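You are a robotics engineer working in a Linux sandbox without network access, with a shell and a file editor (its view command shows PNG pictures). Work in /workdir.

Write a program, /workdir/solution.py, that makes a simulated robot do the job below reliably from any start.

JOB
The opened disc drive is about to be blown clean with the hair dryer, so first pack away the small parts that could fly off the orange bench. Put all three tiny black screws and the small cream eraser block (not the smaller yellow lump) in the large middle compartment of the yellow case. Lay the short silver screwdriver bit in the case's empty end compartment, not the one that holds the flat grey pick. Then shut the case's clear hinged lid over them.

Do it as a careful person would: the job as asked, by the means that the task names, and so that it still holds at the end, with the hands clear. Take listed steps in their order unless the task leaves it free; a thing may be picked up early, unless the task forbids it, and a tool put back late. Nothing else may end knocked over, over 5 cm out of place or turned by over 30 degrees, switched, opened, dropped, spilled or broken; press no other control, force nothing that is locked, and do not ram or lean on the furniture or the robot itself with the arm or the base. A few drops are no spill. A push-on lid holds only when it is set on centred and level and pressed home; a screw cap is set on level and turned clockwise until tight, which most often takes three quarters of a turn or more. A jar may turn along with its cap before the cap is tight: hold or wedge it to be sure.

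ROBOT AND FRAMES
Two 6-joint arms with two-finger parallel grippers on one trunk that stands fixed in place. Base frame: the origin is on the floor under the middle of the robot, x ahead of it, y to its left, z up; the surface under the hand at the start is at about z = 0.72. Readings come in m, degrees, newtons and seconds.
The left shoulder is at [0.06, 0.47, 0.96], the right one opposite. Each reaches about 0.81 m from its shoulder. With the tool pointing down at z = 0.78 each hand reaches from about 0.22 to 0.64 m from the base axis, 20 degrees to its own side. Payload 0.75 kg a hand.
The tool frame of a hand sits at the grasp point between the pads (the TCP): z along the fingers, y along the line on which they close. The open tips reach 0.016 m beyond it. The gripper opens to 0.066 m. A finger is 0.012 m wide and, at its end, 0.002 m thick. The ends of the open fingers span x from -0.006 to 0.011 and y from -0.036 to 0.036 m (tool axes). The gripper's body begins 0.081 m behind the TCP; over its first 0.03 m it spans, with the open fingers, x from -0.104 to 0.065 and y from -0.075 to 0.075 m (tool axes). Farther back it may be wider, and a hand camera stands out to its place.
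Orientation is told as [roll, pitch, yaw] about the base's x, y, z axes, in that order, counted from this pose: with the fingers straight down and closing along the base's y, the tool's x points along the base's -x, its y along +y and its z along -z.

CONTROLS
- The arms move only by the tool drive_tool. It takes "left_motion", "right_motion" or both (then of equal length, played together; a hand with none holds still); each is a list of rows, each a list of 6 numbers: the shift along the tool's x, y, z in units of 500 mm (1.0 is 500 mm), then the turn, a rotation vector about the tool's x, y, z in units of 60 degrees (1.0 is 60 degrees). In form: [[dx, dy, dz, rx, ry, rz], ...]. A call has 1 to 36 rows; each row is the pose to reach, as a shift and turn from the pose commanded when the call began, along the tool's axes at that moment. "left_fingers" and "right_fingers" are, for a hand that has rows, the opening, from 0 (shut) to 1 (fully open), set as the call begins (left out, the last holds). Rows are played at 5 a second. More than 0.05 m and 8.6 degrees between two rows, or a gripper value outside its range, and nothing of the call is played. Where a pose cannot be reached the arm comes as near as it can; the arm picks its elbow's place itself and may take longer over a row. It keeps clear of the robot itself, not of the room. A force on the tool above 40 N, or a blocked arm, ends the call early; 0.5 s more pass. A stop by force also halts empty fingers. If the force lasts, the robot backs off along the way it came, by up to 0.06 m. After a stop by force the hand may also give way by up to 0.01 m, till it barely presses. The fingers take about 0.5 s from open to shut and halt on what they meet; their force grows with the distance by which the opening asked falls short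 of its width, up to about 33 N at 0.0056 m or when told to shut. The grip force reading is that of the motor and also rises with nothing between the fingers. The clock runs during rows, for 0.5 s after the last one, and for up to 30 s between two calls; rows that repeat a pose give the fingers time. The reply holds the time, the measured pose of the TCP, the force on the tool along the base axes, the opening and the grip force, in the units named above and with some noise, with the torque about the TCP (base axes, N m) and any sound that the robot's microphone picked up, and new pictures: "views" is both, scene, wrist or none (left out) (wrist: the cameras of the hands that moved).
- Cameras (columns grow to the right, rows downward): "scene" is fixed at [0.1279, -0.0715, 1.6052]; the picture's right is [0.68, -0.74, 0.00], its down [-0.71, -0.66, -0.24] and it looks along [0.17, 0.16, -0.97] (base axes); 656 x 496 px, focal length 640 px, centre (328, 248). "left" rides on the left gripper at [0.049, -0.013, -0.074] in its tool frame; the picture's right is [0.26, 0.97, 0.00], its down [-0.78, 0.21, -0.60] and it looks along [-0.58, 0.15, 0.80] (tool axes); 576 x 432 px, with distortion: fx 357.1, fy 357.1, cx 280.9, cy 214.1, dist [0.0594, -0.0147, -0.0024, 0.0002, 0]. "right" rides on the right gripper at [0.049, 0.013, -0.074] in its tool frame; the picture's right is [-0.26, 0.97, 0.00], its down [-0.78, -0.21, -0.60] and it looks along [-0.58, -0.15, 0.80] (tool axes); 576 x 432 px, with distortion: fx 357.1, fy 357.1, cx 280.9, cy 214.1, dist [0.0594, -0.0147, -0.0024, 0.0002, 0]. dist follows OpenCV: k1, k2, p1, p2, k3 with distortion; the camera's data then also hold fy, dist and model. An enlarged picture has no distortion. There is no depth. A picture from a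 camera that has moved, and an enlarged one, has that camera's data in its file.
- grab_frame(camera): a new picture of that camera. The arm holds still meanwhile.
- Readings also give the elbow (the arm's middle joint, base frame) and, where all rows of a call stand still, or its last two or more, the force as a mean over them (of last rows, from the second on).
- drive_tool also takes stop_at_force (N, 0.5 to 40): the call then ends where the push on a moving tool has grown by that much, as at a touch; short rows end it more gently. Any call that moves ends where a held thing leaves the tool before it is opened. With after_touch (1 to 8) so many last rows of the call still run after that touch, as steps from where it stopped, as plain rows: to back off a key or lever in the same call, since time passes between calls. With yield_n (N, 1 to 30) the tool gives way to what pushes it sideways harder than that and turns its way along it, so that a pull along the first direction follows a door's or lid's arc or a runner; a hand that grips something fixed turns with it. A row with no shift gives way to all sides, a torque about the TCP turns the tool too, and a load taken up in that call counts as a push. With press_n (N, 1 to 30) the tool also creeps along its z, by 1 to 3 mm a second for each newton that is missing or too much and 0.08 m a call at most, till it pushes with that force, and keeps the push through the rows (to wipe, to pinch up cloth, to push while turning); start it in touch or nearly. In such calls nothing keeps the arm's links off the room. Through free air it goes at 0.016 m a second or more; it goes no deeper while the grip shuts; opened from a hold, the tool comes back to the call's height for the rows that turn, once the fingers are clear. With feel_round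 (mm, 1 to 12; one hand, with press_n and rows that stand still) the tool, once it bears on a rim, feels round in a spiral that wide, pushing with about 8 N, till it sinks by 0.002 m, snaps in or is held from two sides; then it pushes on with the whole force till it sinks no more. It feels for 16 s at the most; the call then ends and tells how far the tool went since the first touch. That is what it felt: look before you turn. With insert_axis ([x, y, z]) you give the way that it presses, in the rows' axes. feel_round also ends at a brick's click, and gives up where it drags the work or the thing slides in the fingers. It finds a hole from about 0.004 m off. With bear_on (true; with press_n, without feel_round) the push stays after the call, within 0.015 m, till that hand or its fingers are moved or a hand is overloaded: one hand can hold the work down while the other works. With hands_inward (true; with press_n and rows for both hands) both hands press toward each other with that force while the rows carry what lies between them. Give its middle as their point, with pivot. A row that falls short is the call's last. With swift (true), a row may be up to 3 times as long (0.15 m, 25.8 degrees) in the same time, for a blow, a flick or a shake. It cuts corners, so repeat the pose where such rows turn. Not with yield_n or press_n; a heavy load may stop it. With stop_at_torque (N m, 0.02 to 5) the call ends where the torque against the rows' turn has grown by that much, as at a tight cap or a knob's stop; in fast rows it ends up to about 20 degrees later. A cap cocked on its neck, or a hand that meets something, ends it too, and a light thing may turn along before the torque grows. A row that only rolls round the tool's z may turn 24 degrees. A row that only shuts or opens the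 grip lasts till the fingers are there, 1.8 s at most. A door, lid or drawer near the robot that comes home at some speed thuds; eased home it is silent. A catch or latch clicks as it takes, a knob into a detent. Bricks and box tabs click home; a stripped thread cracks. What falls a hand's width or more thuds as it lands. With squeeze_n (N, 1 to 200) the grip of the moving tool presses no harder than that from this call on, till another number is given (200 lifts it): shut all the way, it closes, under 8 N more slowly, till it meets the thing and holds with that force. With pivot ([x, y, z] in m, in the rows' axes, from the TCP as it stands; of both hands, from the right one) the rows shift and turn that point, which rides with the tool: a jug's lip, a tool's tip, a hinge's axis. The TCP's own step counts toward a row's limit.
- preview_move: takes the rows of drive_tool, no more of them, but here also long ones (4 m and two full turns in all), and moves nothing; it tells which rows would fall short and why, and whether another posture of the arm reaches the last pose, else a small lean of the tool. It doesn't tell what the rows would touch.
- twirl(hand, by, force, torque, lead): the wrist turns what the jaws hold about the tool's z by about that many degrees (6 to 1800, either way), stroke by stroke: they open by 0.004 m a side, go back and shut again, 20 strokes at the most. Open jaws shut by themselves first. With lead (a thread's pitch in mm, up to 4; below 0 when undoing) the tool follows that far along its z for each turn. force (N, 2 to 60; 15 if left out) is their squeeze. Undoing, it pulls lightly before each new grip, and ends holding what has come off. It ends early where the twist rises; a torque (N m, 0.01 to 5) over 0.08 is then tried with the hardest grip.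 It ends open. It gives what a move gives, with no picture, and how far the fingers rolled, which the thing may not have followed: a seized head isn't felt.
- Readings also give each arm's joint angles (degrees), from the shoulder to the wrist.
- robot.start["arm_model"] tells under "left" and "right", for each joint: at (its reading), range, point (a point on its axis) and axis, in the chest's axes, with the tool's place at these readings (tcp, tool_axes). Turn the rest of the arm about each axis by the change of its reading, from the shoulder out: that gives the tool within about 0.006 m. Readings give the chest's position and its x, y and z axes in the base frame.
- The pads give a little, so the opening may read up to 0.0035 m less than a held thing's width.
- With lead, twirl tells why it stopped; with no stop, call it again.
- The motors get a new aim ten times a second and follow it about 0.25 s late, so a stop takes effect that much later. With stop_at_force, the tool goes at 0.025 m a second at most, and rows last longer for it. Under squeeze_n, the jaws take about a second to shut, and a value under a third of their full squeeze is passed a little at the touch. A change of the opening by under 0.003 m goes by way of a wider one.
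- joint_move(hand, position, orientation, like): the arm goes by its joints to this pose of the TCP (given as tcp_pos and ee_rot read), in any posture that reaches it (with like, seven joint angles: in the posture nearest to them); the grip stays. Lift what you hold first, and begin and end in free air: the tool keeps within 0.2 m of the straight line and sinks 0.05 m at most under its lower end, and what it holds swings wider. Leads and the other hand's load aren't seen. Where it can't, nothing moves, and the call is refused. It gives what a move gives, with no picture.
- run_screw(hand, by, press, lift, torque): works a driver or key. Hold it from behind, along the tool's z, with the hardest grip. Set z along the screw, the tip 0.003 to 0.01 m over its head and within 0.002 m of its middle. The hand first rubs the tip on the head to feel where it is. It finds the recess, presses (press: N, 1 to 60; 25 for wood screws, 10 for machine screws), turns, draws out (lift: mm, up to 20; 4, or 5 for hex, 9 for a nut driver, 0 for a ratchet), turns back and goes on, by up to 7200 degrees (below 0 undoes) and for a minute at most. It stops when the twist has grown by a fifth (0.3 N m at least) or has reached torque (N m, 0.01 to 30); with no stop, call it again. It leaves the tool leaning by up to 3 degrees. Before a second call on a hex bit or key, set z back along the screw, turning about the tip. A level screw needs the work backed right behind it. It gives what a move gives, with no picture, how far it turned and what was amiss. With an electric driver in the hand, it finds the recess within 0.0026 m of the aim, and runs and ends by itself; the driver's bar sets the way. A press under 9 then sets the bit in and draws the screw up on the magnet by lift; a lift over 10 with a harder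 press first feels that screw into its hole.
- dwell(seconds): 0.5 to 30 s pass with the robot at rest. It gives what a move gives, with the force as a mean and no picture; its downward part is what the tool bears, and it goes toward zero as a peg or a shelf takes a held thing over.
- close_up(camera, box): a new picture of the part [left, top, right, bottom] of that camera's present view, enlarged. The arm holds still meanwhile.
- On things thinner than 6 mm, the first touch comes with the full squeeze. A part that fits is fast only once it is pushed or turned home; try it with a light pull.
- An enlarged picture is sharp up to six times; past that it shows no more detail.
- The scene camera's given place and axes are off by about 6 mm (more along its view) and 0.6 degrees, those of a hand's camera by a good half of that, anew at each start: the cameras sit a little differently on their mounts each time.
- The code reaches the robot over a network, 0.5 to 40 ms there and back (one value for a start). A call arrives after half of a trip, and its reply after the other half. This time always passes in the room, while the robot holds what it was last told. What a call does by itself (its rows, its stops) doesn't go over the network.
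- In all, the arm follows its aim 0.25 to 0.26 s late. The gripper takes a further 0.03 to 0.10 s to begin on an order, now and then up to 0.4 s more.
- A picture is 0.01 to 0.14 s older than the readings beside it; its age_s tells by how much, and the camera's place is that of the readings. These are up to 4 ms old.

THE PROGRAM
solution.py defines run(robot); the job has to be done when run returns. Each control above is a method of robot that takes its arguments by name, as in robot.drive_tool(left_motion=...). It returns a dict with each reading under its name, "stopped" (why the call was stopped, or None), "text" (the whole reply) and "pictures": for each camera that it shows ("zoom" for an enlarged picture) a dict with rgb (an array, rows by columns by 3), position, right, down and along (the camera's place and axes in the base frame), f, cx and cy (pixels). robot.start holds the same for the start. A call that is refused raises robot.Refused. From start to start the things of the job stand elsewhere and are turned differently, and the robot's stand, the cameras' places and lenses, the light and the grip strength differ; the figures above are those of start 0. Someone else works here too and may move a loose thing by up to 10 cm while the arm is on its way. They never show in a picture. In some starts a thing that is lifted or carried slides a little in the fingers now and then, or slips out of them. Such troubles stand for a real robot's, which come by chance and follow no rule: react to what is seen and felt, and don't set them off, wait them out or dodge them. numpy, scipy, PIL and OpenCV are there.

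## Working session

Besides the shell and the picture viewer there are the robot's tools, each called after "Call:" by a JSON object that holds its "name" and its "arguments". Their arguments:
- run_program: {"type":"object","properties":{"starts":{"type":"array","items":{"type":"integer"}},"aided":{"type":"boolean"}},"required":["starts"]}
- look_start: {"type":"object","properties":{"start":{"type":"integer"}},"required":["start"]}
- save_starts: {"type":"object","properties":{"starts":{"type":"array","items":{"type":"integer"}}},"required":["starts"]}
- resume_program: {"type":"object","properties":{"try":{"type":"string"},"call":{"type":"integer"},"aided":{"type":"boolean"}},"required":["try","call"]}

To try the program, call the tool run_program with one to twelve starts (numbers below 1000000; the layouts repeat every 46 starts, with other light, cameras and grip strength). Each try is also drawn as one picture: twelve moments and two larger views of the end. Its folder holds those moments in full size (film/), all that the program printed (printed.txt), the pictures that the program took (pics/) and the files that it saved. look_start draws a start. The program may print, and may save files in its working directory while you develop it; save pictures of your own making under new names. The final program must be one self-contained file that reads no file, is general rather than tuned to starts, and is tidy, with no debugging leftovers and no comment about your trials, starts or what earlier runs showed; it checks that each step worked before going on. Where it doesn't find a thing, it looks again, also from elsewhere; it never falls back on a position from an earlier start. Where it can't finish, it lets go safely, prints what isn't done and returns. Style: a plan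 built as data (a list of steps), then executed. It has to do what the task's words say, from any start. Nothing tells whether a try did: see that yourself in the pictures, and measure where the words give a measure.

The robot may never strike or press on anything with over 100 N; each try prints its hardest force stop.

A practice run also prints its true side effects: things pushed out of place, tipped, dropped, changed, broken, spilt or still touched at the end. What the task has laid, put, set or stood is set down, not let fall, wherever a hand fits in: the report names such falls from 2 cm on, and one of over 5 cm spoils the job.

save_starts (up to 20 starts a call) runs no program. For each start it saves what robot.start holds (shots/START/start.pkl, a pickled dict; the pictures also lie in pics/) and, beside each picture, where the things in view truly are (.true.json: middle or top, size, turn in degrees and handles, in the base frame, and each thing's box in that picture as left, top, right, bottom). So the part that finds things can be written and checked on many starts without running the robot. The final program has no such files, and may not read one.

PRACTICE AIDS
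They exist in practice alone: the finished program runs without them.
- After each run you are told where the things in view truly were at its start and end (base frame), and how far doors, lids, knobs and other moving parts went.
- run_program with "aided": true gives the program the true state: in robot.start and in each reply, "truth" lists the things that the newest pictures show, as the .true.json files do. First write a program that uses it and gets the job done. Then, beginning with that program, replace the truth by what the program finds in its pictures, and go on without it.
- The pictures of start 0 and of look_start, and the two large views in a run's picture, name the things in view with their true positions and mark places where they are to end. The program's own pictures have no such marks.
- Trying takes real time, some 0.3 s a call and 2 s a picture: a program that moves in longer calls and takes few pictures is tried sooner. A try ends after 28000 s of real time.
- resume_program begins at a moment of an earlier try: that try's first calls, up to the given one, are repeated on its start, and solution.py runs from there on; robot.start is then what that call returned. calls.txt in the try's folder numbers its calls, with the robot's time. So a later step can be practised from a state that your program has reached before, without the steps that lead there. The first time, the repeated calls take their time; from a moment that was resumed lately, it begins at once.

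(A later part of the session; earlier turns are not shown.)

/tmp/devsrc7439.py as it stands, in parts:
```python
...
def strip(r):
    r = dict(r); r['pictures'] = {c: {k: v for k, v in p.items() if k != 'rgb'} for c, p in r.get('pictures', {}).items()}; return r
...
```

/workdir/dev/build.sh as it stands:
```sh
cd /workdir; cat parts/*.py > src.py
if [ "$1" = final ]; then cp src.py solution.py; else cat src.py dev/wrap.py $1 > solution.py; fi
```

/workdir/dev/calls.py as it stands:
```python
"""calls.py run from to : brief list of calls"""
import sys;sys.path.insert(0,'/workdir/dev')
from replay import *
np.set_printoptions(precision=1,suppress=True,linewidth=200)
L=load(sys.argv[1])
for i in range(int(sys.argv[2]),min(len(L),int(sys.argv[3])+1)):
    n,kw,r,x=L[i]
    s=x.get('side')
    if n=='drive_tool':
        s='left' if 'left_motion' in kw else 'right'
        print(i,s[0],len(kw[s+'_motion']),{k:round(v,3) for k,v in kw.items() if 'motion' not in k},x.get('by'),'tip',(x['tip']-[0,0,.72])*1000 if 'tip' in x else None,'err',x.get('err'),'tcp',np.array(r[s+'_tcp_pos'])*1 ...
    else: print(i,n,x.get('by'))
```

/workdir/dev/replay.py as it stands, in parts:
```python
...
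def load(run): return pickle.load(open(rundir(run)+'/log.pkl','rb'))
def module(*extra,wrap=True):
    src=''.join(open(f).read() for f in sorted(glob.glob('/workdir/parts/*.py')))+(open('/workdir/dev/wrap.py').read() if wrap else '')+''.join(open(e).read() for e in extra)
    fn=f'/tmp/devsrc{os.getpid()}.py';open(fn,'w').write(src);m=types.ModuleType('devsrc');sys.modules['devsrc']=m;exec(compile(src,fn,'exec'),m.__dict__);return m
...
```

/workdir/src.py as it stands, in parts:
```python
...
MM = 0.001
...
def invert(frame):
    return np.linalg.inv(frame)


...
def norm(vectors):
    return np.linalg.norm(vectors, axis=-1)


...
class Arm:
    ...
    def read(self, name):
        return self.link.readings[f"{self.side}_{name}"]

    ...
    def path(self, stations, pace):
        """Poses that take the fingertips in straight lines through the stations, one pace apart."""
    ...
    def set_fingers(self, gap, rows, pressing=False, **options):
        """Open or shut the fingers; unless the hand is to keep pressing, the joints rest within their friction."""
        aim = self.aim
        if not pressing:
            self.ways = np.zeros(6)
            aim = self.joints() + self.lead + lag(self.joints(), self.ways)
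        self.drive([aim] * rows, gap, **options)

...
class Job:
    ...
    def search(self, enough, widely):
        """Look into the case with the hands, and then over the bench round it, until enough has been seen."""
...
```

```bash
cd /workdir && python dev/t_first.py '027*' | head -9; for s in 79 80 81 82 85 88; do echo == $s; grep -m2 -B4 -A1 "TROUBLE.*properly" runs/027_start$s/dev.txt | grep -v " cal " | cut -c1-170; done
```

```text
40
027_start80 113 2.9 3.0 -5.0 0.0 0.0 2.2 [-0.2 -0.6  0.4]
027_start81 51 2.6 2.6 0.0 0.0 0.0 11.6 [ 0.9  0.7 -0.2]
027_start82 53 2.1 5.8 20.0 0.0 0.0 0.1 [-0.4 -0.3  0. ]
027_start85 90 3.0 3.0 40.0 0.0 0.0 24.8 [-0.2 -0.5  0.5]
027_start88 59 0.8 4.6 30.0 5.0 0.0 9.0 [ 0.3  0.  -0.5]
027_start88 87 3.4 3.6 -5.0 0.0 0.0 17.0 [-0.  -0.5  0.9]
['0.6:0/1', '1.2:0/1', '1.5:0/2', '1.8:0/2', '2.1:0/2', '2.4:1/3', '2.7:1/7', '3.0:0/4', '3.3:1/5', '3.6:0/1', '4.5:0/1']
['0.3:0/1', '1.5:0/3', '2.1:0/4', '2.4:1/3', '2.7:0/3', '3.0:1/5', '3.3:0/4', '3.6:1/3', '3.9:0/1', '4.8:0/1', '5.1:0/1']
== 79
164 survey [504.53 -30.38] 44.9 lid 108 b(362,63|0.01) s+(19,-20|1.21) s+(6,17|1.24) s+(18,18|1.24) s?(-54,28|1.25) e+(-15,-18|1.03)
164 grip bit [362.27  63.47] right [180.   0.  10.] t 1.2
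167   seen bit [0.97 0.39] 0.4  
173   touch [1.95 1.39 2.52]
175 TROUBLE the bit is not properly in the fingers
186 survey [504.55 -30.4 ] 44.9 lid 108 b(363,66|0.01) s+(19,-20|1.22) s+(6,17|1.24) s+(18,18|1.24) s?(-54,28|1.25) e+(-15,-18|1.03)
== 80
104 survey [471.95   5.8 ] 45.1 lid 109 s(293,-16|0.22) s(207,-11|0.40) s(694,32|0.54) s(268,458|0.64) b(276,61|0.03) e(361,201|0.25) s+(-3,12|1.19) s+(15,20|1.23)
104 grip screw [293.13 -16.38] left [255.  -5.   0.] t 1.0
107   seen screw [0.62 0.05] 0.0 up 0.89
111   touch [0.17 1.64 1.11]
114 TROUBLE the screw is not properly in the fingers
125 survey [471.93   5.78] 45.1 lid 109 s(289,-20|0.22) s(207,-11|0.39) s(694,32|0.53) s(427,458|0.59) s(268,459|0.66) b(276,61|0.03) e(361,201|0.25) s+(-3,12|1.19) s+(15
== 81
42 grip screw [ 427.88 -209.62] right [270.   0.   0.] t 0.9
45   seen screw [-0.23 -0.92] 0.0 up 0.88
49   touch [0.48 0.49 0.09]
52 TROUBLE the screw is not properly in the fingers
64 survey [480.61 -76.96] 0.3 lid 110 s(428,-206|0.20) s(436,48|0.23) s(310,148|0.21) s(716,406|0.70) b(364,-96|0.02) e(418,96|0.04)
== 82
41 grip screw [ 561.5  -103.25] right [150.  20.   0.] t 0.5
44   seen screw [0.87 0.23] 0.0 up 0.97
48   touch [1.65 0.76 0.15]
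54 TROUBLE the screw is not properly in the fingers
65 survey [457.53  10.4 ] 45.3 lid 108 s(561,-101|0.18) s(231,119|0.23) s(287,135|0.24) b(384,-87|0.04) e(346,122|0.06)
== 85
77 survey [492.32 -37.2 ] 44.7 lid 110 s(682,-195|0.19) s(398,137|0.21) b(335,-69|0.01) e(329,93|0.07) s+(11,17|1.21)
77 grip screw [ 682.25 -195.25] right [105.  40.   0.] t 0.5
80   seen screw [-0.47 -0.13] 0.0 up 0.91
84   touch [1.97 0.37 0.94]
91 TROUBLE the screw is not properly in the fingers
104 survey [492.33 -37.25] 44.8 lid 110 s(687,-189|0.25) s(398,137|0.20) b(335,-69|0.01) e(329,93|0.07) s+(11,17|1.21)
== 88
44 grip screw [443.25 -61.  ] left [150.  30.   5.] t 1.3
47   seen screw [-1.98  0.05] 0.0 up 0.96
54   touch [-0.18  0.    0.92]
59    !! None ['heard: thud, thud']
60 TROUBLE the screw is not properly in the fingers
74 survey [460.72  74.59] 44.7 lid 109 s(368,35|0.24) s(355,123|0.27) b(387,221|0.18) e(342,237|0.05)
74 grip screw [368.5  35.5] left [165.  -5.   0.] t 1.0
77   seen screw [-0.28 -0.15] 0.0 up 0.95
83   touch [ 0.97 -1.12  0.92]
88 TROUBLE the screw is not properly in the fingers
102 survey [460.7   74.62] 44.7 lid 109 s(363,35|0.27) s(355,123|0.27) b(387,221|0.18) e(342,237|0.05)
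```

```bash
cd /workdir && python - <<'E'
import glob,numpy as np,re
for run in sorted(glob.glob('runs/026*')):
    s='';last=None;yaw=None
    for l in open(run+'/dev.txt'):
        w=l.split()
        if ' TRY ' in l:
            c=np.array([float(a) for a in w[14:16]])
            if last is None or np.hypot(*(c-last))>15: s+=f' ({c[0]:.0f},{c[1]:.0f})'
            last=c;s+=('.' if w[16]=='left' else ',') if w[3]=='ok' else 'X'
    print(run[-2:],s)
for run in sorted(glob.glob('runs/024*')):
    s='';last=None
    for l in open(run+'/dev.txt'):
        w=l.split()
        if ' TRY ' in l and w[4] in 'CD':
            c=np.array([float(v) for v in l.split('[')[-1].strip(']\n').split()])
            if last is None or np.hypot(*(c-last))>15: s+=f' ({c[0]:.0f},{c[1]:.0f})'
            last=c;s+=('o' if w[6]=='0' else '.') if w[3]=='ok' else 'X' if w[6]=='0' else 'x'
    print(run[-2:],s)
E
python dev/calls.py 027_start88 50 60 | cut -c1-170;python dev/calls.py 027_start82 47 53 | cut -c1-170; for r in runs/02[03]_*; do echo -n "$(basename $r | cut -c10-):$(grep -c 'screw is not properly\|left the tool' $r/printed.txt) "; done; ls runs | cut -c1-3 | uniq -c | tr '\n' ' '
```

```text
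70  (485,72), (305,-144),,,X (367,110),,,,,,X (488,74),,
71  (317,7).................................................................................................
72  (329,102)X (344,109)X (408,114),.X
73  (366,-124),,,,,X,,,,,,,,,,,,,,,,,,,,,,,,,,,,,,,,,,,,,,,,,,.X (379,139).........................................
76  (339,-265),,,,,X,,,,,,,,,,,,,,,,,,,X (401,119)............,..X.X (394,130)...X...............X.........X....X.........
77  (426,-115),,,,,,,,,,,,,,,,,,,,,,,,,,X (330,168).........................................................................
56  (440,-294)xo.... (428,-306)ox (432,-287)..ox..o......o...... (273,-32)..o......oo..o........o......o........
57  (538,-266)...o........o......o........o. (318,28)..
60  (565,-218)...o........o... (417,69)...o........o......o........o......o........o......o........o......o.... (248,-4)...o........o......
62  (427,124)...o........o......o........o... (436,-97)...o...x (258,63)...o....
66  (346,5)...o........o......o........Xo........o......o........o......o........ (618,-122).....x (326,-116)..o......o........o......o..
67  (428,-212)...o........o...xo (385,-187)o. (260,-14)o......o........o......o........ (578,-140)o..... (367,135)o.........o......o........o......o........o...
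50 l 2 {} move/straddle tip [444.9 -60.    6.6] err [ 1.7  1.9 -1.4] tcp [435.1 -56.9 737.1] F [ 3.7 -5.4  3.7] gap 15.6 0.0  
51 l 2 {} move/straddle tip [442.9 -60.    5.8] err [-0.3  1.9 -2.2] tcp [433.3 -56.9 736.3] F [-10.3  17.8   4.4] gap 15.6 0.0  
52 l 2 {} move/straddle tip [443.2 -61.6   6.4] err [-0.   0.4 -1.6] tcp [433.5 -58.4 736.9] F [-5.7 10.8  4.1] gap 15.6 0.1  
53 l 2 {} glide/g tip [442.9 -61.3   5.2] err [-0.3  0.6  1.7] tcp [433.2 -58.2 735.7] F [-10.2  16.2   7.3] gap 15.6 0.0  
54 l 2 {} glide/g tip [443.  -61.9   4.4] err [-0.2  0.   3.9] tcp [433.3 -58.8 734.9] F [-10.8  18.    9.4] gap 15.6 0.4  
55 l 2 {} move/straddle tip [443.  -62.2   4.4] err [-0.2 -0.2 -1.3] tcp [433.3 -59.  734.9] F [-6.9  9.6  4.9] gap 15.6 0.0  
56 l 2 {} move/straddle tip [443.1 -62.2   4.5] err [-0.1 -0.3 -1.3] tcp [433.4 -59.  734.9] F [-10.   14.3   5. ] gap 15.6 0.5  
57 l 2 {} move/straddle tip [443.8 -61.6   4.4] err [ 0.6  0.4 -1.4] tcp [434.  -58.4 734.8] F [-0.9  1.5  2.5] gap 15.6 0.0  
58 l 2 {} move/straddle tip [443.5 -61.9   5.2] err [ 0.3  0.  -0.5] tcp [433.8 -58.7 735.7] F [-8.  15.4  4.2] gap 15.6 0.0  
59 l 6 {'squeeze_n': 14, 'left_fingers': 0.0} None tip None err None tcp [433.3 -60.7 739.5] F [ 0.8 -2.6 -1.6] gap 0.0 9.0  thud, thud
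60 l 9 {} move/lift tip [430.8 -53.5  35.9] err [-0.4 -1.1  3.9] tcp [421.1 -50.5 766.5] F [ 10.8 -18.9  -9.1] gap 0.0 8.4  
47 r 2 {} glide/g tip [ 563.3 -101.2    2.2] err [0.1 0.4 0.4] tcp [ 564.8 -121.2  738.1] F [-19.6 -11.6   7.2] gap 15.5 0.0  
48 r 2 {} glide/g tip [ 564.8 -100.9    2. ] err [1.7 0.8 3.2] tcp [ 566.3 -121.   737.8] F [ 3.5 -0.7  9.8] gap 16.0 0.8  
49 r 4 {} move/straddle tip [ 563.1 -101.1    2.6] err [-0.1  0.5 -1.5] tcp [ 564.6 -121.1  738.5] F [24.3 13.2 -9.6] gap 15.5 0.1  
50 r 2 {} move/straddle tip [ 563.4 -101.3    2.9] err [ 0.2  0.3 -1.1] tcp [ 564.9 -121.3  738.8] F [ 16.5  10.4 -10. ] gap 15.5 0.0  
51 r 2 {} move/straddle tip [ 563.5 -102.     2.9] err [ 0.3 -0.4 -1.1] tcp [ 565.  -122.   738.8] F [15.7  8.8 -9.8] gap 15.5 0.2  
52 r 2 {} move/straddle tip [ 562.7 -101.9    4.1] err [-0.4 -0.3  0. ] tcp [ 564.2 -122.   739.9] F [ 9.  5. -8.] gap 15.5 0.0  
53 r 6 {'squeeze_n': 14, 'right_fingers': 0.0} None tip None err None tcp [ 565.4 -120.8  743.6] F [-2.8 -2.2 -0.8] gap 0.0 0.1  
52:0 53:0 54:0 55:0 56:1 57:1 58:0 59:0 60:1 61:0 62:1 63:0 64:0 65:0 66:1 67:0       1 004       3 005       2 006       1 007       2 008       1 009       1 010       1 011       2 012       3 013       1 014       1 015       2 016       2 017       3 018       3 019       4 020       1 021       1 022      12 023       6 024      12 025       6 026      12 027 
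```

```bash
cd /workdir && cat > dev/t_dir.py <<'E'
import sys;sys.path.insert(0,'/workdir/dev')
from replay import *
import re
m=module(wrap=False)
for run in sorted(sum((glob.glob('/workdir/runs/'+a) for a in sys.argv[1:]),[])):
    L=load(run);T=open(run+'/dev.txt').read().split('\n')
    for k,e in enumerate(L):
        side=next((s for s in ('left','right') if e[1].get(s+'_fingers')==0),None)
        if not side or e[1].get('squeeze_n')!=14 or e[2][side+'_finger_gap']>.0005: continue
        j=max(j for j in range(k) if 'centre' in L[j][3]);x=L[j][3]
        if x['kind']!='screw': continue
        n=next((n for n,l in enumerate(T) if ' survey ' in l and int(l.split()[0])>k),None)
        if n is None: continue
        P=np.array([[int(a),int(b),0] for a,b in re.findall(r' s\((-?\d+),(-?\d+)\|',T[n])]);P=P+.5*np.sign(P);D=P-x['centre']*[1e3,1e3,0];d=D[m.norm(D).argmin()]
        nx=[(l.split()[0],'up' in l.split()) for l in T[n:] if 'seen screw' in l and m.norm((L[int(l.split()[0])][3]['centre']-x['centre'])*1e3-d)<4][:1]
        mv=m.invert(x['tool'])[:3,:3]@(np.array(e[2][side+'_tcp_pos'])-L[k-1][2].get(side+'_tcp_pos',L[k-2][2].get(side+'_tcp_pos')))*1e3
        print(os.path.basename(run),k,side,'moved',(x['tool'][:3,:3].T@d).round(1)[:2],nx,'hand',mv.round(1),'F',e[2][side+'_finger_force'],'dt',round(e[2]['clock']-L[k-1][2].get('clock',L[k-2][2].get('clock')),1),'roll',round(np.degrees(x['tool'][2,1]),1))
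E
python dev/t_dir.py '02[567]*'; python - <<'E'
import sys;sys.path.insert(0,'/workdir/dev')
from replay import *
for run in sorted(glob.glob('/workdir/runs/02[567]*')):
    L=load(run);r=[(round(e[2][s+'_finger_gap']*1e3,1),round(e[2][s+'_finger_force'])) for e in L for s in ('left','right') if e[1].get(s+'_fingers')==0 and e[1].get('squeeze_n')==14 and e[2][s+'_finger_gap']<.005]
    print(run[-11:],' '.join(f'{a}/{b}' for a,b in r[:14]))
E
```

```text
025_start70 87 right moved [ 0.5 -8.7] [('140', False)] hand [ 0.3 -0.  -0.4] F 16.9 dt 1.7 roll -0.3
025_start71 54 left moved [ 2.2 -3. ] [('103', True)] hand [ 0.6 -0.5 -0.1] F 24.5 dt 1.8 roll 0.1
025_start73 56 right moved [ 0.5 -1.4] [('72', True)] hand [-0.3 -1.  -1.5] F 0.6 dt 1.7 roll -0.0
025_start76 52 right moved [-0.9  1.2] [('99', True)] hand [-1.6  1.3 -3.5] F 0.1 dt 1.0 roll -0.1
025_start77 52 right moved [2.1 4.2] [('69', True)] hand [-0.2 -0.4 -0.4] F 26.0 dt 1.7 roll -0.2
025_start77 107 left moved [-22.8  -1.7] [('158', False)] hand [-0.4  0.2  0. ] F 4.4 dt 1.7 roll 0.3
026_start70 128 right moved [-2.2  5.7] [('257', False)] hand [ 0.3  0.4 -0.2] F 8.3 dt 1.9 roll -0.0
026_start70 237 right moved [32.6 14.5] [('282', False)] hand [0.2 0.4 0. ] F 16.8 dt 1.9 roll 0.1
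026_start72 51 right moved [ 3.3 12.3] [] hand [ 0.3  0.3 -0.3] F 0.8 dt 1.8 roll -0.1
026_start72 77 right moved [-9.1 -3.8] [('93', False)] hand [-0.8  0.9 -1. ] F 1.2 dt 1.8 roll -4.9
026_start72 150 left moved [ 59.  -13.2] [] hand [0.1 0.4 0.8] F 3.1 dt 1.8 roll 0.1
026_start73 135 right moved [0.5 0.9] [('151', True)] hand [-0.7 -0.3 -1.9] F 0.1 dt 1.9 roll 0.0
026_start73 877 right moved [-21.1  18.7] [] hand [0.6 0.3 0.6] F 14.1 dt 1.9 roll -0.0
026_start76 124 right moved [-0.6  3.7] [('140', True)] hand [-1.2  1.8 -3.5] F 0.0 dt 1.2 roll -0.1
026_start76 428 right moved [-2.7 -5.4] [('444', False)] hand [-1.2  0.3 -2.6] F 17.7 dt 1.8 roll -0.0
026_start76 768 right moved [ 9.1 -9.8] [('784', True)] hand [ 0.4  0.3 -0.2] F 12.1 dt 1.9 roll -0.1
026_start76 844 left moved [ 0.3 -3.5] [('860', True)] hand [-1. -0. -3.] F 8.2 dt 1.8 roll 0.1
026_start76 1108 left moved [0.6 2.3] [('1124', True)] hand [-2.1  0.4 -4. ] F 12.1 dt 1.2 roll 0.0
026_start76 1360 left moved [-0.1 -0.3] [('1376', True)] hand [-0.1 -0.  -0.8] F 13.2 dt 1.8 roll -0.1
026_start77 411 right moved [ 2.7 -6.5] [] hand [-1.2  0.4 -2.5] F 16.0 dt 1.8 roll 0.1
027_start80 113 left moved [-1.5 -5.8] [('128', True)] hand [ 0.1 -0.2 -0.1] F 2.2 dt 1.7 roll 0.3
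027_start81 51 right moved [-3.5  2.2] [('67', True)] hand [-0.1 -0.2 -0. ] F 11.6 dt 1.7 roll 0.1
027_start82 53 right moved [ 0.8 -1.5] [('68', True)] hand [ 2.8  0.4 -2.9] F 0.1 dt 1.8 roll 0.0
027_start85 90 right moved [ 5.4 -4.2] [('139', False)] hand [-0.3  0.5 -0.2] F 24.8 dt 1.7 roll 0.4
027_start88 59 left moved [-94.9 -46.4] [('77', True)] hand [ 2.3  2.3 -2.9] F 9.0 dt 1.7 roll 4.3
027_start88 87 left moved [ 2.5 -4. ] [('105', True)] hand [ 0.1  0.1 -0.2] F 17.0 dt 1.8 roll 0.3
25_start133 1.3/13 1.3/12 1.3/12
025_start68 1.4/14 1.4/13 1.1/15
025_start69 
025_start70 1.3/13 0.0/17 1.3/13 3.4/13
025_start71 0.0/24 1.2/13 0.8/32 0.8/32
025_start72 
025_start73 0.0/1 0.9/32 0.9/33 0.9/33
025_start74 0.9/30 0.9/31 0.9/31
025_start75 1.4/14 0.7/31 0.7/31
025_start76 0.0/0 1.1/16 1.1/15 1.1/15
025_start77 0.0/26 1.2/15 0.0/4 0.9/32 3.1/12
025_start95 1.1/14 0.8/33 1.1/15
026_start70 1.3/13 1.3/13 1.3/13 1.3/12 0.0/8 1.3/13 1.3/13 1.3/12 1.3/13 1.3/13 1.3/13 0.0/17 3.2/12 1.3/13
026_start71 3.1/14 1.6/12 1.2/13 1.2/13 0.8/32 0.8/33 0.8/32 0.8/32 0.8/32 0.8/32 0.8/32 0.8/32 0.8/32 0.8/32
026_start72 0.0/1 0.0/1 1.3/13 1.3/13 0.0/3
026_start73 0.9/33 1.1/29 0.9/33 0.9/33 0.9/33 0.1/0 0.9/33 0.9/33 0.9/33 0.9/33 0.9/33 0.9/33 0.9/33 0.9/33
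026_start76 1.1/15 1.1/16 1.1/16 1.1/15 1.1/15 0.0/0 1.1/17 1.1/16 1.1/15 1.1/15 1.1/16 1.1/15 1.1/16 1.1/16
026_start77 0.9/34 0.9/33 0.9/33 0.9/34 0.9/33 0.9/33 0.9/33 0.9/27 0.9/33 0.9/33 0.9/33 0.9/33 0.9/33 0.9/32
027_start78 0.8/33 0.8/33 0.8/33
027_start79 0.8/33 1.2/14 1.2/14
027_start80 1.3/19 1.3/18 0.0/2 0.7/12
027_start81 0.0/12 1.3/15 1.2/19 1.3/14
027_start82 0.0/0 0.8/33 0.8/33 1.3/16
027_start83 0.8/33 1.3/15 1.3/16
027_start84 1.0/33 1.2/13 1.0/34
027_start85 0.8/31 0.0/25 0.8/30 3.4/16
027_start86 0.9/33 0.9/33 0.9/33
027_start88 0.0/9 0.0/17 1.4/14 1.4/15
027_start89 1.4/14 0.8/33 3.4/14
027_start90 1.2/15 0.9/34 0.9/33
```

```bash
cd /workdir && python dev/t_try.py '024*' | cut -c1-170; python - <<'E'
import glob,re,numpy as np
from collections import Counter
for run in sorted(glob.glob('runs/024*')):
    for way in 'RBC':
        r=[eval(re.search(r'\[\(.*\)\]',l)[0])[0][:2] for l in open(run+'/dev.txt') if ' TRY ' in l and l.split()[4]==way]
        print(run[-2:],way,len(r),' '.join(f'{a}/{b}x{n}' for (a,b),n in Counter((a,round(b)) for a,b in r).most_common(6)))
E
cat dev/g4.py | head -40; grep -h TRY runs/022*/dev.txt | head -12 | cut -c1-200
```

```text
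56 61 C 0 2 [-0.5 -0.2 -0.8] [(0.0, 1.6, 3.2)]  moved 5
56 146 B 0 5 [-0.7  0.8 -1.2] [(2.2, 0.0, 0.8), (0.0, 20.7, 0.7)]  moved 20
56 185 D 0 1 [ 0.3  1.9 -0.4] [(0.0, 0.1, 0.4)]  moved 9
56 198 E 0 0 [-0.3  0.   0.6] [(4.0, 0.1, -0.4), (0.0, 15.8, -0.2)]  moved 23
56 258 B 0 6 [-0.5 -0.8 -0.9] [(2.4, 0.1, 0.8), (0.0, 21.1, 3.1)]  moved 6
56 285 D 0 1 [-1.5 -2.3 -1.3] [(0.0, 8.0, 3.0)]  moved 3
56 547 E -5 0 [1.2 0.1 0.3] [(3.4, 0.1, -0.4), (0.0, 18.9, -0.5)]  moved 10
56 566 R -5 0 [ 1.8 -0.3  0.8] [(1.1, 0.0, -1.0), (0.0, 21.3, -0.8)]  moved 58
56 1220 B 0 7 [-0.2  0.7 -0.5] [(3.4, 0.1, 1.4), (0.0, 18.7, 1.5)]  moved 6
57 508 E 0 2 [-0.5  2.1 -1. ] [(4.1, 0.1, 3.8), (0.0, 18.9, 3.8)]  moved 4
57 567 B 0 6 [-0.2  1.6 -0.9] [(2.4, 0.1, 2.3), (0.0, 25.2, 4.1)]  moved 1
60 293 E -10 7 [-0.1  1.  -0.9] [(3.2, 0.1, 0.6), (0.0, 25.0, 2.7)]  moved 5
60 1423 E -5 3 [-0.9 -0.7 -1.1] [(3.2, 0.1, 1.4), (0.4, 32.5, 3.6)]  moved 9
62 647 D -5 2 [-0.4 -0.8 -0.7] [(0.0, 24.3, 3.4)]  moved 1
62 794 E 5 3 [-0.2  0.  -1.2] [(2.7, 0.0, 1.6), (0.0, 24.7, 4.0)]  moved 18
66 536 C -5 0 [ 0.1 -0.1 -1.5] [(0.0, 4.6, 4.3)]  moved 1
66 1164 E -5 5 [-0.5 -1.  -1. ] [(3.1, 0.1, 1.1), (0.0, 25.4, 1.3)]  moved 106
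66 1195 R -25 0 [-0.1 -0.5  0.8] [(2.1, 0.0, 5.4), (0.0, 25.9, 5.1)]  moved 4
66 1278 D -25 4 [-0.1 -1.1 -0.4] [(0.0, 25.9, 1.1)]  moved 8
67 314 C 0 2 [-0.1 -0.3 -0.7] [(0.0, 11.3, 3.2)]  moved 2
67 348 B 0 3 [ 0.4 -0.1  1.2] [(2.1, 0.1, -0.3), (0.0, 25.1, -0.3)]  moved 54
67 395 B 0 4 [-0.4 -1.3 -0.9] [(1.3, 0.1, 0.9), (0.0, 26.0, 1.3)]  moved 12
67 501 E 5 7 [0.  0.2 0.5] [(3.6, 0.1, 1.1), (0.0, 21.5, 4.8)]  moved 5
67 1056 B -15 6 [-1.3  0.2 -1. ] [(1.9, 0.0, 3.7), (0.0, 25.8, 3.5)]  moved 7
67 1130 R 0 0 [-0.   0.5  0.2] [(2.1, 0.1, -0.2), (0.0, 25.9, -0.2)]  moved 14
{'R': '3/235', 'B': '7/232', 'C': '3/230', 'D': '4/231', 'E': '8/229'}
[((-3.0), 0, 1), ((-2.0), 0, 10), ((-1.5), 0, 33), ((-1.0), 1, 107), ((-0.5), 4, 250), ((0.0), 1, 314), ((0.5), 4, 288), ((1.0), 5, 105), ((1.5), 1, 30), ((2.0), 1, 8), (
56 R 35 1.8/3x16 1.8/4x14 1.9/2x1 1.6/27x1 1.1/0x1 1.9/4x1
56 B 34 1.9/2x10 2.4/0x4 2.1/0x4 2.5/0x4 1.9/3x3 2.2/0x2
56 C 32 1.6/7x16 1.6/5x4 1.3/12x4 1.3/11x2 0.0/2x1 0.8/16x1
57 R 17 2.0/0x9 1.7/4x5 1.0/33x1 1.7/5x1 2.4/0x1
57 B 17 1.7/3x5 2.4/0x3 3.7/0x3 1.7/4x2 2.0/0x1 2.0/3x1
57 C 16 1.7/6x4 1.7/7x4 1.0/33x2 1.0/19x2 1.4/18x1 1.0/32x1
60 R 54 2.2/0x35 1.8/4x13 1.8/5x3 1.4/31x1 1.7/4x1 1.8/3x1
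60 B 54 2.0/2x18 2.0/3x11 2.1/0x6 2.0/1x5 1.8/3x4 1.8/4x4
60 C 54 1.5/6x26 1.5/7x13 1.3/13x5 1.3/18x3 0.8/30x1 1.3/17x1
62 R 24 2.4/0x19 1.7/4x2 2.0/1x1 2.0/0x1 2.0/3x1
62 B 24 2.0/2x10 2.0/3x5 2.0/1x3 1.7/3x3 2.0/0x2 2.4/0x1
62 C 24 1.7/6x14 1.4/13x2 1.4/15x1 1.7/7x1 1.0/31x1 1.4/18x1
66 R 53 2.1/0x43 1.8/5x3 1.8/4x3 2.3/0x2 1.0/32x1 3.4/9x1
66 B 52 1.8/3x23 2.1/0x7 2.6/0x6 1.8/4x5 2.1/1x3 3.6/0x3
66 C 52 1.6/7x22 1.6/6x19 1.3/18x2 0.8/32x2 0.8/33x1 1.0/29x1
67 R 52 2.3/0x39 1.7/4x8 2.1/0x2 11.8/7x1 0.9/33x1 1.7/5x1
67 B 51 1.9/3x9 2.1/0x6 2.1/1x5 1.9/2x5 1.7/3x5 2.3/0x5
67 C 52 1.5/7x22 1.5/6x8 1.3/14x4 0.9/29x3 0.9/33x3 0.9/26x1

def trial(robot):
    job = Job(robot); job.survey(); job.calibrate('left'); job.calibrate('right')
    rng = np.random.default_rng(int(abs(job.room.case[0, 3]) * 1e5))
    part = None; used = []; c = 0; lyings = 0
    for n in range(36):
        try:
            if part is None:
                if n: job.survey()
                part = min(job.loose(SCREW), key=lambda p: 3 * p.doubt + .5 * min(1, sum(norm(p.centre - u) < 30 * MM for u in used)))
            job.tried = []
            grip = job.approach(part, SCREW.spots[0]); arm = grip.arm; part = grip.part
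            if not part.upright and lyings < 3: lyings += 1; used.append(part.centre); part = None; continue
            holding = job.straddle(grip)
            rd = lambda: (round(arm.read('finger_gap') / MM, 1), round(arm.read('finger_force'), 1))
            for cyc in range(6):
                way = ('PQRC' if part.upright else 'STUV')[c % 4]; c += 1; res = []; k = len(LOG); t0 = arm.tip(); pr = not part.upright
                if way in 'PQR':
                    for _ in range(4 if way == 'P' else 1):
                        arm.set_fingers(1.4 * MM, 3, pr or bool(res), squeeze_n=200); res.append(rd())
                        if res[-1][1] > .8: break
                if way in 'ST': arm.set_fingers(dict(S=2.2, T=1.5)[way] * MM, 3, True, squeeze_n=200); res.append(rd())
                if way in 'QRCUV': arm.set_fingers(0, 4, pr or bool(res), squeeze_n=dict(Q=6, R=14, C=5, U=14, V=9)[way]); res.append(rd())
                ok = res[-1][0] > .5 and res[-1][1] > .8
                say('TRY', k, 'ok' if ok else 'FAIL', way, 'up' if part.upright else 'ly', round(grip.pitch / DEG), round(grip.roll / DEG), cyc, (holding[:3, :3].T @ (arm.tip() - tip_of(holding)) / MM).round(1), res)
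                if ok: holding = shifted(holding, holding[:3, 1] * (holding[:3, 1] @ (arm.tip() - tip_of(holding))))
                arm.set_fingers(grip.width + GRASP_ROOM, 2, True, squeeze_n=200)
                if not ok: break
                if part.upright and cyc < 5 and norm(arm.tip() - tip_of(holding)) > 1.2 * MM: arm.move([holding], 3 * MM, np.array([1.3, 1.3, 1.0]) * MM)
            arm.glide([backed_off(holding, HOVER)], 10 * MM)
        except Trouble:
            part = Nonegrep: runs/022*/dev.txt: No such file or directory
```

```bash
cd /workdir && grep -n "set_fingers\|way" dev/g2.py dev/g3.py | cut -c1-220; python - <<'E'
import sys;sys.path.insert(0,'/workdir/dev')
from replay import *
from collections import defaultdict,Counter
D=defaultdict(list)
for run in sorted(glob.glob('/workdir/runs/0[12]*')):
    if not os.path.exists(run+'/log.pkl'): continue
    L=load(run);last={}
    for e in L:
        for s in ('left','right'):
            f=e[1].get(s+'_fingers')
            if f is not None:
                if 0<f<.045 and last.get(s,1)>.1: D[round(f*66,1),e[1].get('squeeze_n')].append((round(e[2][s+'_finger_gap']*1e3,1),round(e[2][s+'_finger_force'])))
                last[s]=f
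for k in sorted(D,key=str): print(k,len(D[k]),' '.join(f'{a}/{b}x{n}' for (a,b),n in Counter(D[k]).most_common(14)))
E
```

```text
dev/g2.py:6:        arm.set_fingers(15 * MM, 1); arm.set_fingers(g * MM, 3); out.append((g, round(arm.read('finger_gap') / MM, 1), arm.read('finger_force')))
dev/g2.py:7:    say('TRY empty', out); arm.set_fingers(FULL_GAP, 2)
dev/g2.py:12:    for n, way in enumerate('ACFG' * 8):
dev/g2.py:42:            for g, f in WAYS[way]:
dev/g2.py:43:                arm.set_fingers(g * MM, 6, squeeze_n=f); res.append((round(arm.read('finger_gap') / MM, 1), arm.read('finger_force')))
dev/g2.py:47:            say('TRY', k, way, 'lean', round(pitch / DEG), round(roll / DEG), 'n', k - k0, 'at', at[:2].round(1), at2[:2].round(1), 'h', round((z - floor) / MM, 1), 'fl', round((floor - BENCH_Z) / MM, 1), re
dev/g2.py:49:            arm.set_fingers(gap, 3, squeeze_n=200)
dev/g3.py:24:                arm.set_fingers(grip.width + RELEASE_ROOM, 3)
(0.8, 12) 9 3.2/15x1 0.0/16x1 3.2/14x1 11.2/13x1 3.3/14x1 3.3/12x1 6.7/11x1 3.6/14x1 1.2/14x1
(0.8, 15) 2 5.7/17x1 5.6/17x1
(0.8, 5) 6 3.6/8x1 0.8/24x1 3.6/4x1 0.0/13x1 0.8/33x1 0.0/18x1
(0.8, None) 3 0.0/26x2 0.0/19x1
(1.1, None) 4 0.0/26x2 0.0/16x1 0.0/18x1
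(1.4, 200) 676 2.2/0x94 2.4/0x94 1.8/2x73 1.8/3x60 2.3/0x48 2.1/0x46 1.8/4x36 1.9/2x32 2.0/2x29 1.6/4x22 1.9/3x21 1.7/4x17 2.0/0x14 1.9/4x12
(1.4, 5) 16 1.9/0x4 1.8/3x3 0.0/0x2 2.4/0x2 1.9/2x1 1.9/4x1 1.6/7x1 1.8/4x1 1.8/2x1
(1.4, None) 4 0.6/0x1 1.9/0x1 1.2/0x1 2.1/0x1
(1.5, None) 1 1.4/0x1
(1.7, 5) 234 2.0/2x28 1.8/3x27 2.1/0x23 2.0/3x17 1.9/2x15 1.7/3x14 1.9/3x12 2.1/1x9 1.8/4x9 2.4/0x8 2.0/1x8 2.7/0x6 1.7/4x6 2.6/0x6
(1.7, None) 4 1.3/0x1 1.9/0x1 1.5/0x1 2.1/0x1
(2.0, None) 4 2.6/0x1 1.9/0x1 1.8/0x1 2.1/0x1
(2.5, None) 2 2.6/0x1 3.0/0x1
```

```bash
cd /workdir && cat > dev/g7.py <<'E'

def trial(robot):
    job = Job(robot)
    for arm in job.arms.values():
        for sq in (200, 14, 5):
            out = []
            for g in (6, 9, 12, 13.5, 15.5, 17, 19):
                arm.set_fingers(25 * MM, 1, True, squeeze_n=sq); arm.set_fingers(g * MM, 4, True); arm.set_fingers(1.4 * MM, 6, True, squeeze_n=sq)
                out.append(f"{g}:{arm.read('finger_gap') / MM:.1f}/{arm.read('finger_force'):.0f}")
            print(arm.side, sq, *out)
E
bash dev/build.sh dev/g7.py
```

```text
(no output)
```

Call:
{"name": "run_program", "arguments": {"starts": [62,66,60], "aided": true}}

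```text
start 62: the program ran to its end; ended at 213 s after 126 calls; force stops 0; side effects: none; picture: runs/028_start62/film.png
truly, at the start (base frame, m): screw case middle well top [0.492, -0.033, 0.723], turned -45.0 degrees; laptop screw middle [0.429, 0.122, 0.723], turned 10.0 degrees; laptop screw middle [0.441, -0.098, 0.723], turned -122.0 degrees; eraser middle [0.363, 0.14, 0.723], turned -157.0 degrees; driver bit middle [0.293, 0.023, 0.723], turned 74.0 degrees; screw case near well top [0.463, -0.062, 0.723], turned -45.0 degrees; clear case lid middle [0.535, -0.068, 0.774], turned to 110.0 degrees (shut 0.0, open 180.0); red meter plug middle [0.343, 0.366, 0.758], turned -57.0 degrees; test lead middle [0.306, 0.341, 0.73]; screw case middle [0.495, -0.028, 0.729], turned -45.0 degrees; zero knob middle [0.386, 0.398, 0.755], turned to -0.0 degrees (shut -90.0, open 90.0); range dial middle [0.343, 0.417, 0.756], turned to -0.0 degrees (shut 0.0, open 330.0); network plug middle [0.28, 0.36, 0.724], turned -92.0 degrees; prying pick middle [0.515, 0.013, 0.724], turned -45.0 degrees; black meter plug middle [0.298, 0.435, 0.758], turned -57.0 degrees; laser sled middle [0.601, 0.297, 0.76], slid to 0.0 (shut 0.0, open 0.016)
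truly, at the end (base frame, m): screw case middle well top [0.492, -0.033, 0.723], turned -45.0 degrees; laptop screw middle [0.429, 0.122, 0.723], turned 10.0 degrees; eraser middle [0.363, 0.14, 0.723], turned -157.0 degrees; driver bit middle [0.293, 0.023, 0.723], turned 74.0 degrees; screw case near well top [0.463, -0.062, 0.723], turned -45.0 degrees; clear case lid middle [0.535, -0.068, 0.774], turned to 110.0 degrees (shut 0.0, open 180.0); red meter plug middle [0.343, 0.366, 0.758], turned -57.0 degrees; test lead middle [0.306, 0.341, 0.73]; screw case middle [0.495, -0.028, 0.729], turned -45.0 degrees; zero knob middle [0.386, 0.398, 0.755], turned to -0.0 degrees (shut -90.0, open 90.0); range dial middle [0.343, 0.417, 0.756], turned to -0.0 degrees (shut 0.0, open 330.0); network plug middle [0.28, 0.36, 0.724], turned -92.0 degrees; prying pick middle [0.515, 0.013, 0.724], turned -45.0 degrees; black meter plug middle [0.298, 0.435, 0.758], turned -57.0 degrees; laser sled middle [0.601, 0.297, 0.76], slid to 0.0 (shut 0.0, open 0.016); test lead middle [0.349, 0.439, 0.748]
truly, parts that move: clear case lid turns from 0 (shut) to 180 (open) degrees: 110 at the start, 110 to 110 on the way, 110 at the end; zero knob turns from -90 (shut) to 90 (open) degrees: -0 at the start, -0 to -0 on the way, -0 at the end; range dial turns from 0 (shut) to 330 (open) degrees: -0 at the start, -0 to -0 on the way, -0 at the end; laser sled slides from 0 (shut) to 16 (open) mm: 0 at the start, 0 to 0 on the way, 0 at the end
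left 200 6:2.4/0 9:1.4/0 12:0.7/0 13.5:1.4/0 15.5:0.7/0 17:1.7/0 19:1.0/0
left 14 6:2.0/0 9:0.7/0 12:0.3/0 13.5:2.4/0 15.5:2.0/0 17:2.0/0 19:0.7/0
left 5 6:2.0/0 9:2.0/0 12:0.0/0 13.5:0.3/0 15.5:2.0/0 17:2.0/0 19:2.0/0
right 200 6:2.4/0 9:1.4/0 12:0.7/0 13.5:1.4/0 15.5:0.7/0 17:1.7/0 19:1.0/0
right 14 6:2.0/0 9:0.0/0 12:2.0/0 13.5:2.0/0 15.5:2.0/0 17:2.0/0 19:0.3/0
right 5 6:2.0/0 9:0.0/0 12:1.4/0 13.5:2.4/0 15.5:2.0/0 17:2.0/0 19:2.0/0

start 66: the program ran to its end; ended at 207 s after 126 calls; force stops 0; side effects: none; picture: runs/028_start66/film.png
truly, at the start (base frame, m): screw case middle well top [0.457, 0.003, 0.723], turned -45.0 degrees; laptop screw middle [0.615, -0.121, 0.723], turned 80.0 degrees; eraser middle [0.39, 0.117, 0.723], turned 9.0 degrees; driver bit middle [0.301, 0.12, 0.723], turned -110.0 degrees; screw case near well top [0.428, -0.027, 0.723], turned -45.0 degrees; clear case lid middle [0.499, -0.032, 0.774], turned to 110.0 degrees (shut 0.0, open 180.0); laser sled middle [0.565, 0.333, 0.76], slid to 0.0 (shut 0.0, open 0.016); near memory clip middle [0.604, 0.198, 0.748], turned to 0.0 degrees (shut 0.0, open 4.0); drive spindle middle [0.602, 0.324, 0.76], turned to -0.0 degrees (shut 0.0, open 360.0); prying pick middle [0.48, 0.049, 0.724], turned -45.0 degrees; disc tray middle [0.592, 0.339, 0.756], slid to 0.0 (shut 0.0, open 0.095); zero knob middle [0.351, 0.433, 0.755], turned to -0.0 degrees (shut -90.0, open 90.0); disc drive middle [0.603, 0.323, 0.758], turned -56.0 degrees; memory module middle [0.623, 0.227, 0.746], turned -40.0 degrees; test lead middle [0.27, 0.377, 0.73]; opened laptop middle [0.612, 0.231, 0.74], turned -40.0 degrees
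truly, at the end (base frame, m): screw case middle well top [0.457, 0.003, 0.723], turned -45.0 degrees; eraser middle [0.39, 0.117, 0.723], turned 9.0 degrees; driver bit middle [0.301, 0.12, 0.723], turned -110.0 degrees; screw case near well top [0.428, -0.027, 0.723], turned -45.0 degrees; clear case lid middle [0.499, -0.032, 0.774], turned to 110.0 degrees (shut 0.0, open 180.0); laser sled middle [0.565, 0.333, 0.76], slid to 0.0 (shut 0.0, open 0.016); near memory clip middle [0.604, 0.198, 0.748], turned to 0.0 degrees (shut 0.0, open 4.0); drive spindle middle [0.602, 0.324, 0.76], turned to -0.0 degrees (shut 0.0, open 360.0); prying pick middle [0.48, 0.049, 0.724], turned -45.0 degrees; disc tray middle [0.592, 0.339, 0.756], slid to 0.0 (shut 0.0, open 0.095); zero knob middle [0.351, 0.433, 0.755], turned to -0.0 degrees (shut -90.0, open 90.0); disc drive middle [0.603, 0.323, 0.758], turned -56.0 degrees; memory module middle [0.623, 0.227, 0.746], turned -40.0 degrees; test lead middle [0.27, 0.377, 0.73]; opened laptop middle [0.612, 0.231, 0.74], turned -40.0 degrees; screw case middle [0.46, 0.007, 0.729], turned -45.0 degrees
truly, parts that move: clear case lid turns from 0 (shut) to 180 (open) degrees: 110 at the start, 110 to 110 on the way, 110 at the end; laser sled slides from 0 (shut) to 16 (open) mm: 0 at the start, 0 to 0 on the way, 0 at the end; near memory clip turns from 0 (shut) to 4 (open) degrees: 0 at the start, 0 to 0 on the way, 0 at the end; drive spindle turns from 0 (shut) to 360 (open) degrees: -0 at the start, -0 to -0 on the way, -0 at the end; disc tray slides from 0 (shut) to 95 (open) mm: 0 at the start, 0 to 0 on the way, 0 at the end; zero knob turns from -90 (shut) to 90 (open) degrees: -0 at the start, -0 to -0 on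 the way, -0 at the end
left 200 6:0.8/0 9:1.3/0 12:0.5/0 13.5:1.3/0 15.5:0.5/0 17:0.8/0 19:1.6/0
left 14 6:2.1/0 9:0.0/0 12:0.3/0 13.5:2.1/0 15.5:2.1/0 17:2.1/0 19:2.1/0
left 5 6:2.1/0 9:0.0/0 12:0.0/0 13.5:2.1/0 15.5:2.1/0 17:2.1/0 19:2.1/0
right 200 6:2.1/0 9:2.1/0 12:2.1/0 13.5:2.1/0 15.5:2.3/0 17:0.5/0 19:1.3/0
right 14 6:2.1/0 9:0.0/0 12:0.8/0 13.5:2.1/0 15.5:2.1/0 17:0.5/0 19:2.1/0
right 5 6:2.1/0 9:0.0/0 12:0.0/0 13.5:2.1/0 15.5:2.1/0 17:2.1/0 19:2.1/0

start 60: the program ran to its end; ended at 213 s after 126 calls; force stops 0; side effects: none; picture: runs/028_start60/film.png
truly, at the start (base frame, m): laptop screw middle [0.421, 0.079, 0.723], turned 126.0 degrees; screw case middle well top [0.457, 0.003, 0.723], turned -45.0 degrees; eraser middle [0.333, 0.132, 0.723], turned 83.0 degrees; driver bit middle [0.251, 0.081, 0.723], turned -98.0 degrees; screw case near well top [0.428, -0.027, 0.723], turned -45.0 degrees; clear case lid middle [0.499, -0.032, 0.774], turned to 110.0 degrees (shut 0.0, open 180.0); prying pick middle [0.48, 0.049, 0.724], turned -45.0 degrees; test lead middle [0.27, 0.377, 0.73]; screw case middle [0.46, 0.007, 0.729], turned -45.0 degrees; laser sled middle [0.565, 0.333, 0.76], slid to 0.0 (shut 0.0, open 0.016); zero knob middle [0.351, 0.433, 0.755], turned to -0.0 degrees (shut -90.0, open 90.0); near memory clip middle [0.604, 0.198, 0.748], turned to 0.0 degrees (shut 0.0, open 4.0); drive spindle middle [0.602, 0.324, 0.76], turned to -0.0 degrees (shut 0.0, open 360.0); memory module middle [0.623, 0.227, 0.746], turned -40.0 degrees; disc tray middle [0.592, 0.339, 0.756], slid to 0.0 (shut 0.0, open 0.095); disc drive middle [0.603, 0.323, 0.758], turned -56.0 degrees
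truly, at the end (base frame, m): laptop screw middle [0.421, 0.079, 0.723], turned 126.0 degrees; screw case middle well top [0.457, 0.003, 0.723], turned -45.0 degrees; eraser middle [0.333, 0.132, 0.723], turned 83.0 degrees; driver bit middle [0.251, 0.081, 0.723], turned -98.0 degrees; screw case near well top [0.428, -0.027, 0.723], turned -45.0 degrees; clear case lid middle [0.499, -0.032, 0.774], turned to 110.0 degrees (shut 0.0, open 180.0); prying pick middle [0.48, 0.049, 0.724], turned -45.0 degrees; test lead middle [0.27, 0.377, 0.73]; screw case middle [0.46, 0.007, 0.729], turned -45.0 degrees; laser sled middle [0.565, 0.333, 0.76], slid to 0.0 (shut 0.0, open 0.016); zero knob middle [0.351, 0.433, 0.755], turned to -0.0 degrees (shut -90.0, open 90.0); near memory clip middle [0.604, 0.198, 0.748], turned to 0.0 degrees (shut 0.0, open 4.0); drive spindle middle [0.602, 0.324, 0.76], turned to -0.0 degrees (shut 0.0, open 360.0); memory module middle [0.623, 0.227, 0.746], turned -40.0 degrees; disc tray middle [0.592, 0.339, 0.756], slid to 0.0 (shut 0.0, open 0.095); disc drive middle [0.603, 0.323, 0.758], turned -56.0 degrees
truly, parts that move: clear case lid turns from 0 (shut) to 180 (open) degrees: 110 at the start, 110 to 110 on the way, 110 at the end; laser sled slides from 0 (shut) to 16 (open) mm: 0 at the start, 0 to 0 on the way, 0 at the end; zero knob turns from -90 (shut) to 90 (open) degrees: -0 at the start, -0 to -0 on the way, -0 at the end; near memory clip turns from 0 (shut) to 4 (open) degrees: 0 at the start, 0 to 0 on the way, 0 at the end; drive spindle turns from 0 (shut) to 360 (open) degrees: -0 at the start, -0 to -0 on the way, -0 at the end; disc tray slides from 0 (shut) to 95 (open) mm: 0 at the start, 0 to 0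 on the way, 0 at the end
left 200 6:0.8/0 9:1.5/0 12:1.1/0 13.5:2.1/0 15.5:2.2/0 17:0.6/0 19:1.0/0
left 14 6:2.0/0 9:0.1/0 12:2.1/0 13.5:2.0/0 15.5:2.0/0 17:1.8/0 19:2.0/0
left 5 6:1.3/0 9:0.8/0 12:2.0/0 13.5:2.0/0 15.5:2.0/0 17:2.0/0 19:1.1/0
right 200 6:0.7/0 9:0.8/0 12:2.0/0 13.5:1.8/0 15.5:1.5/0 17:1.0/0 19:2.0/0
right 14 6:2.0/0 9:1.8/0 12:2.4/0 13.5:2.0/0 15.5:2.0/0 17:2.0/0 19:2.0/0
right 5 6:2.0/0 9:2.0/0 12:0.1/0 13.5:2.0/0 15.5:2.0/0 17:2.0/0 19:2.0/0
```

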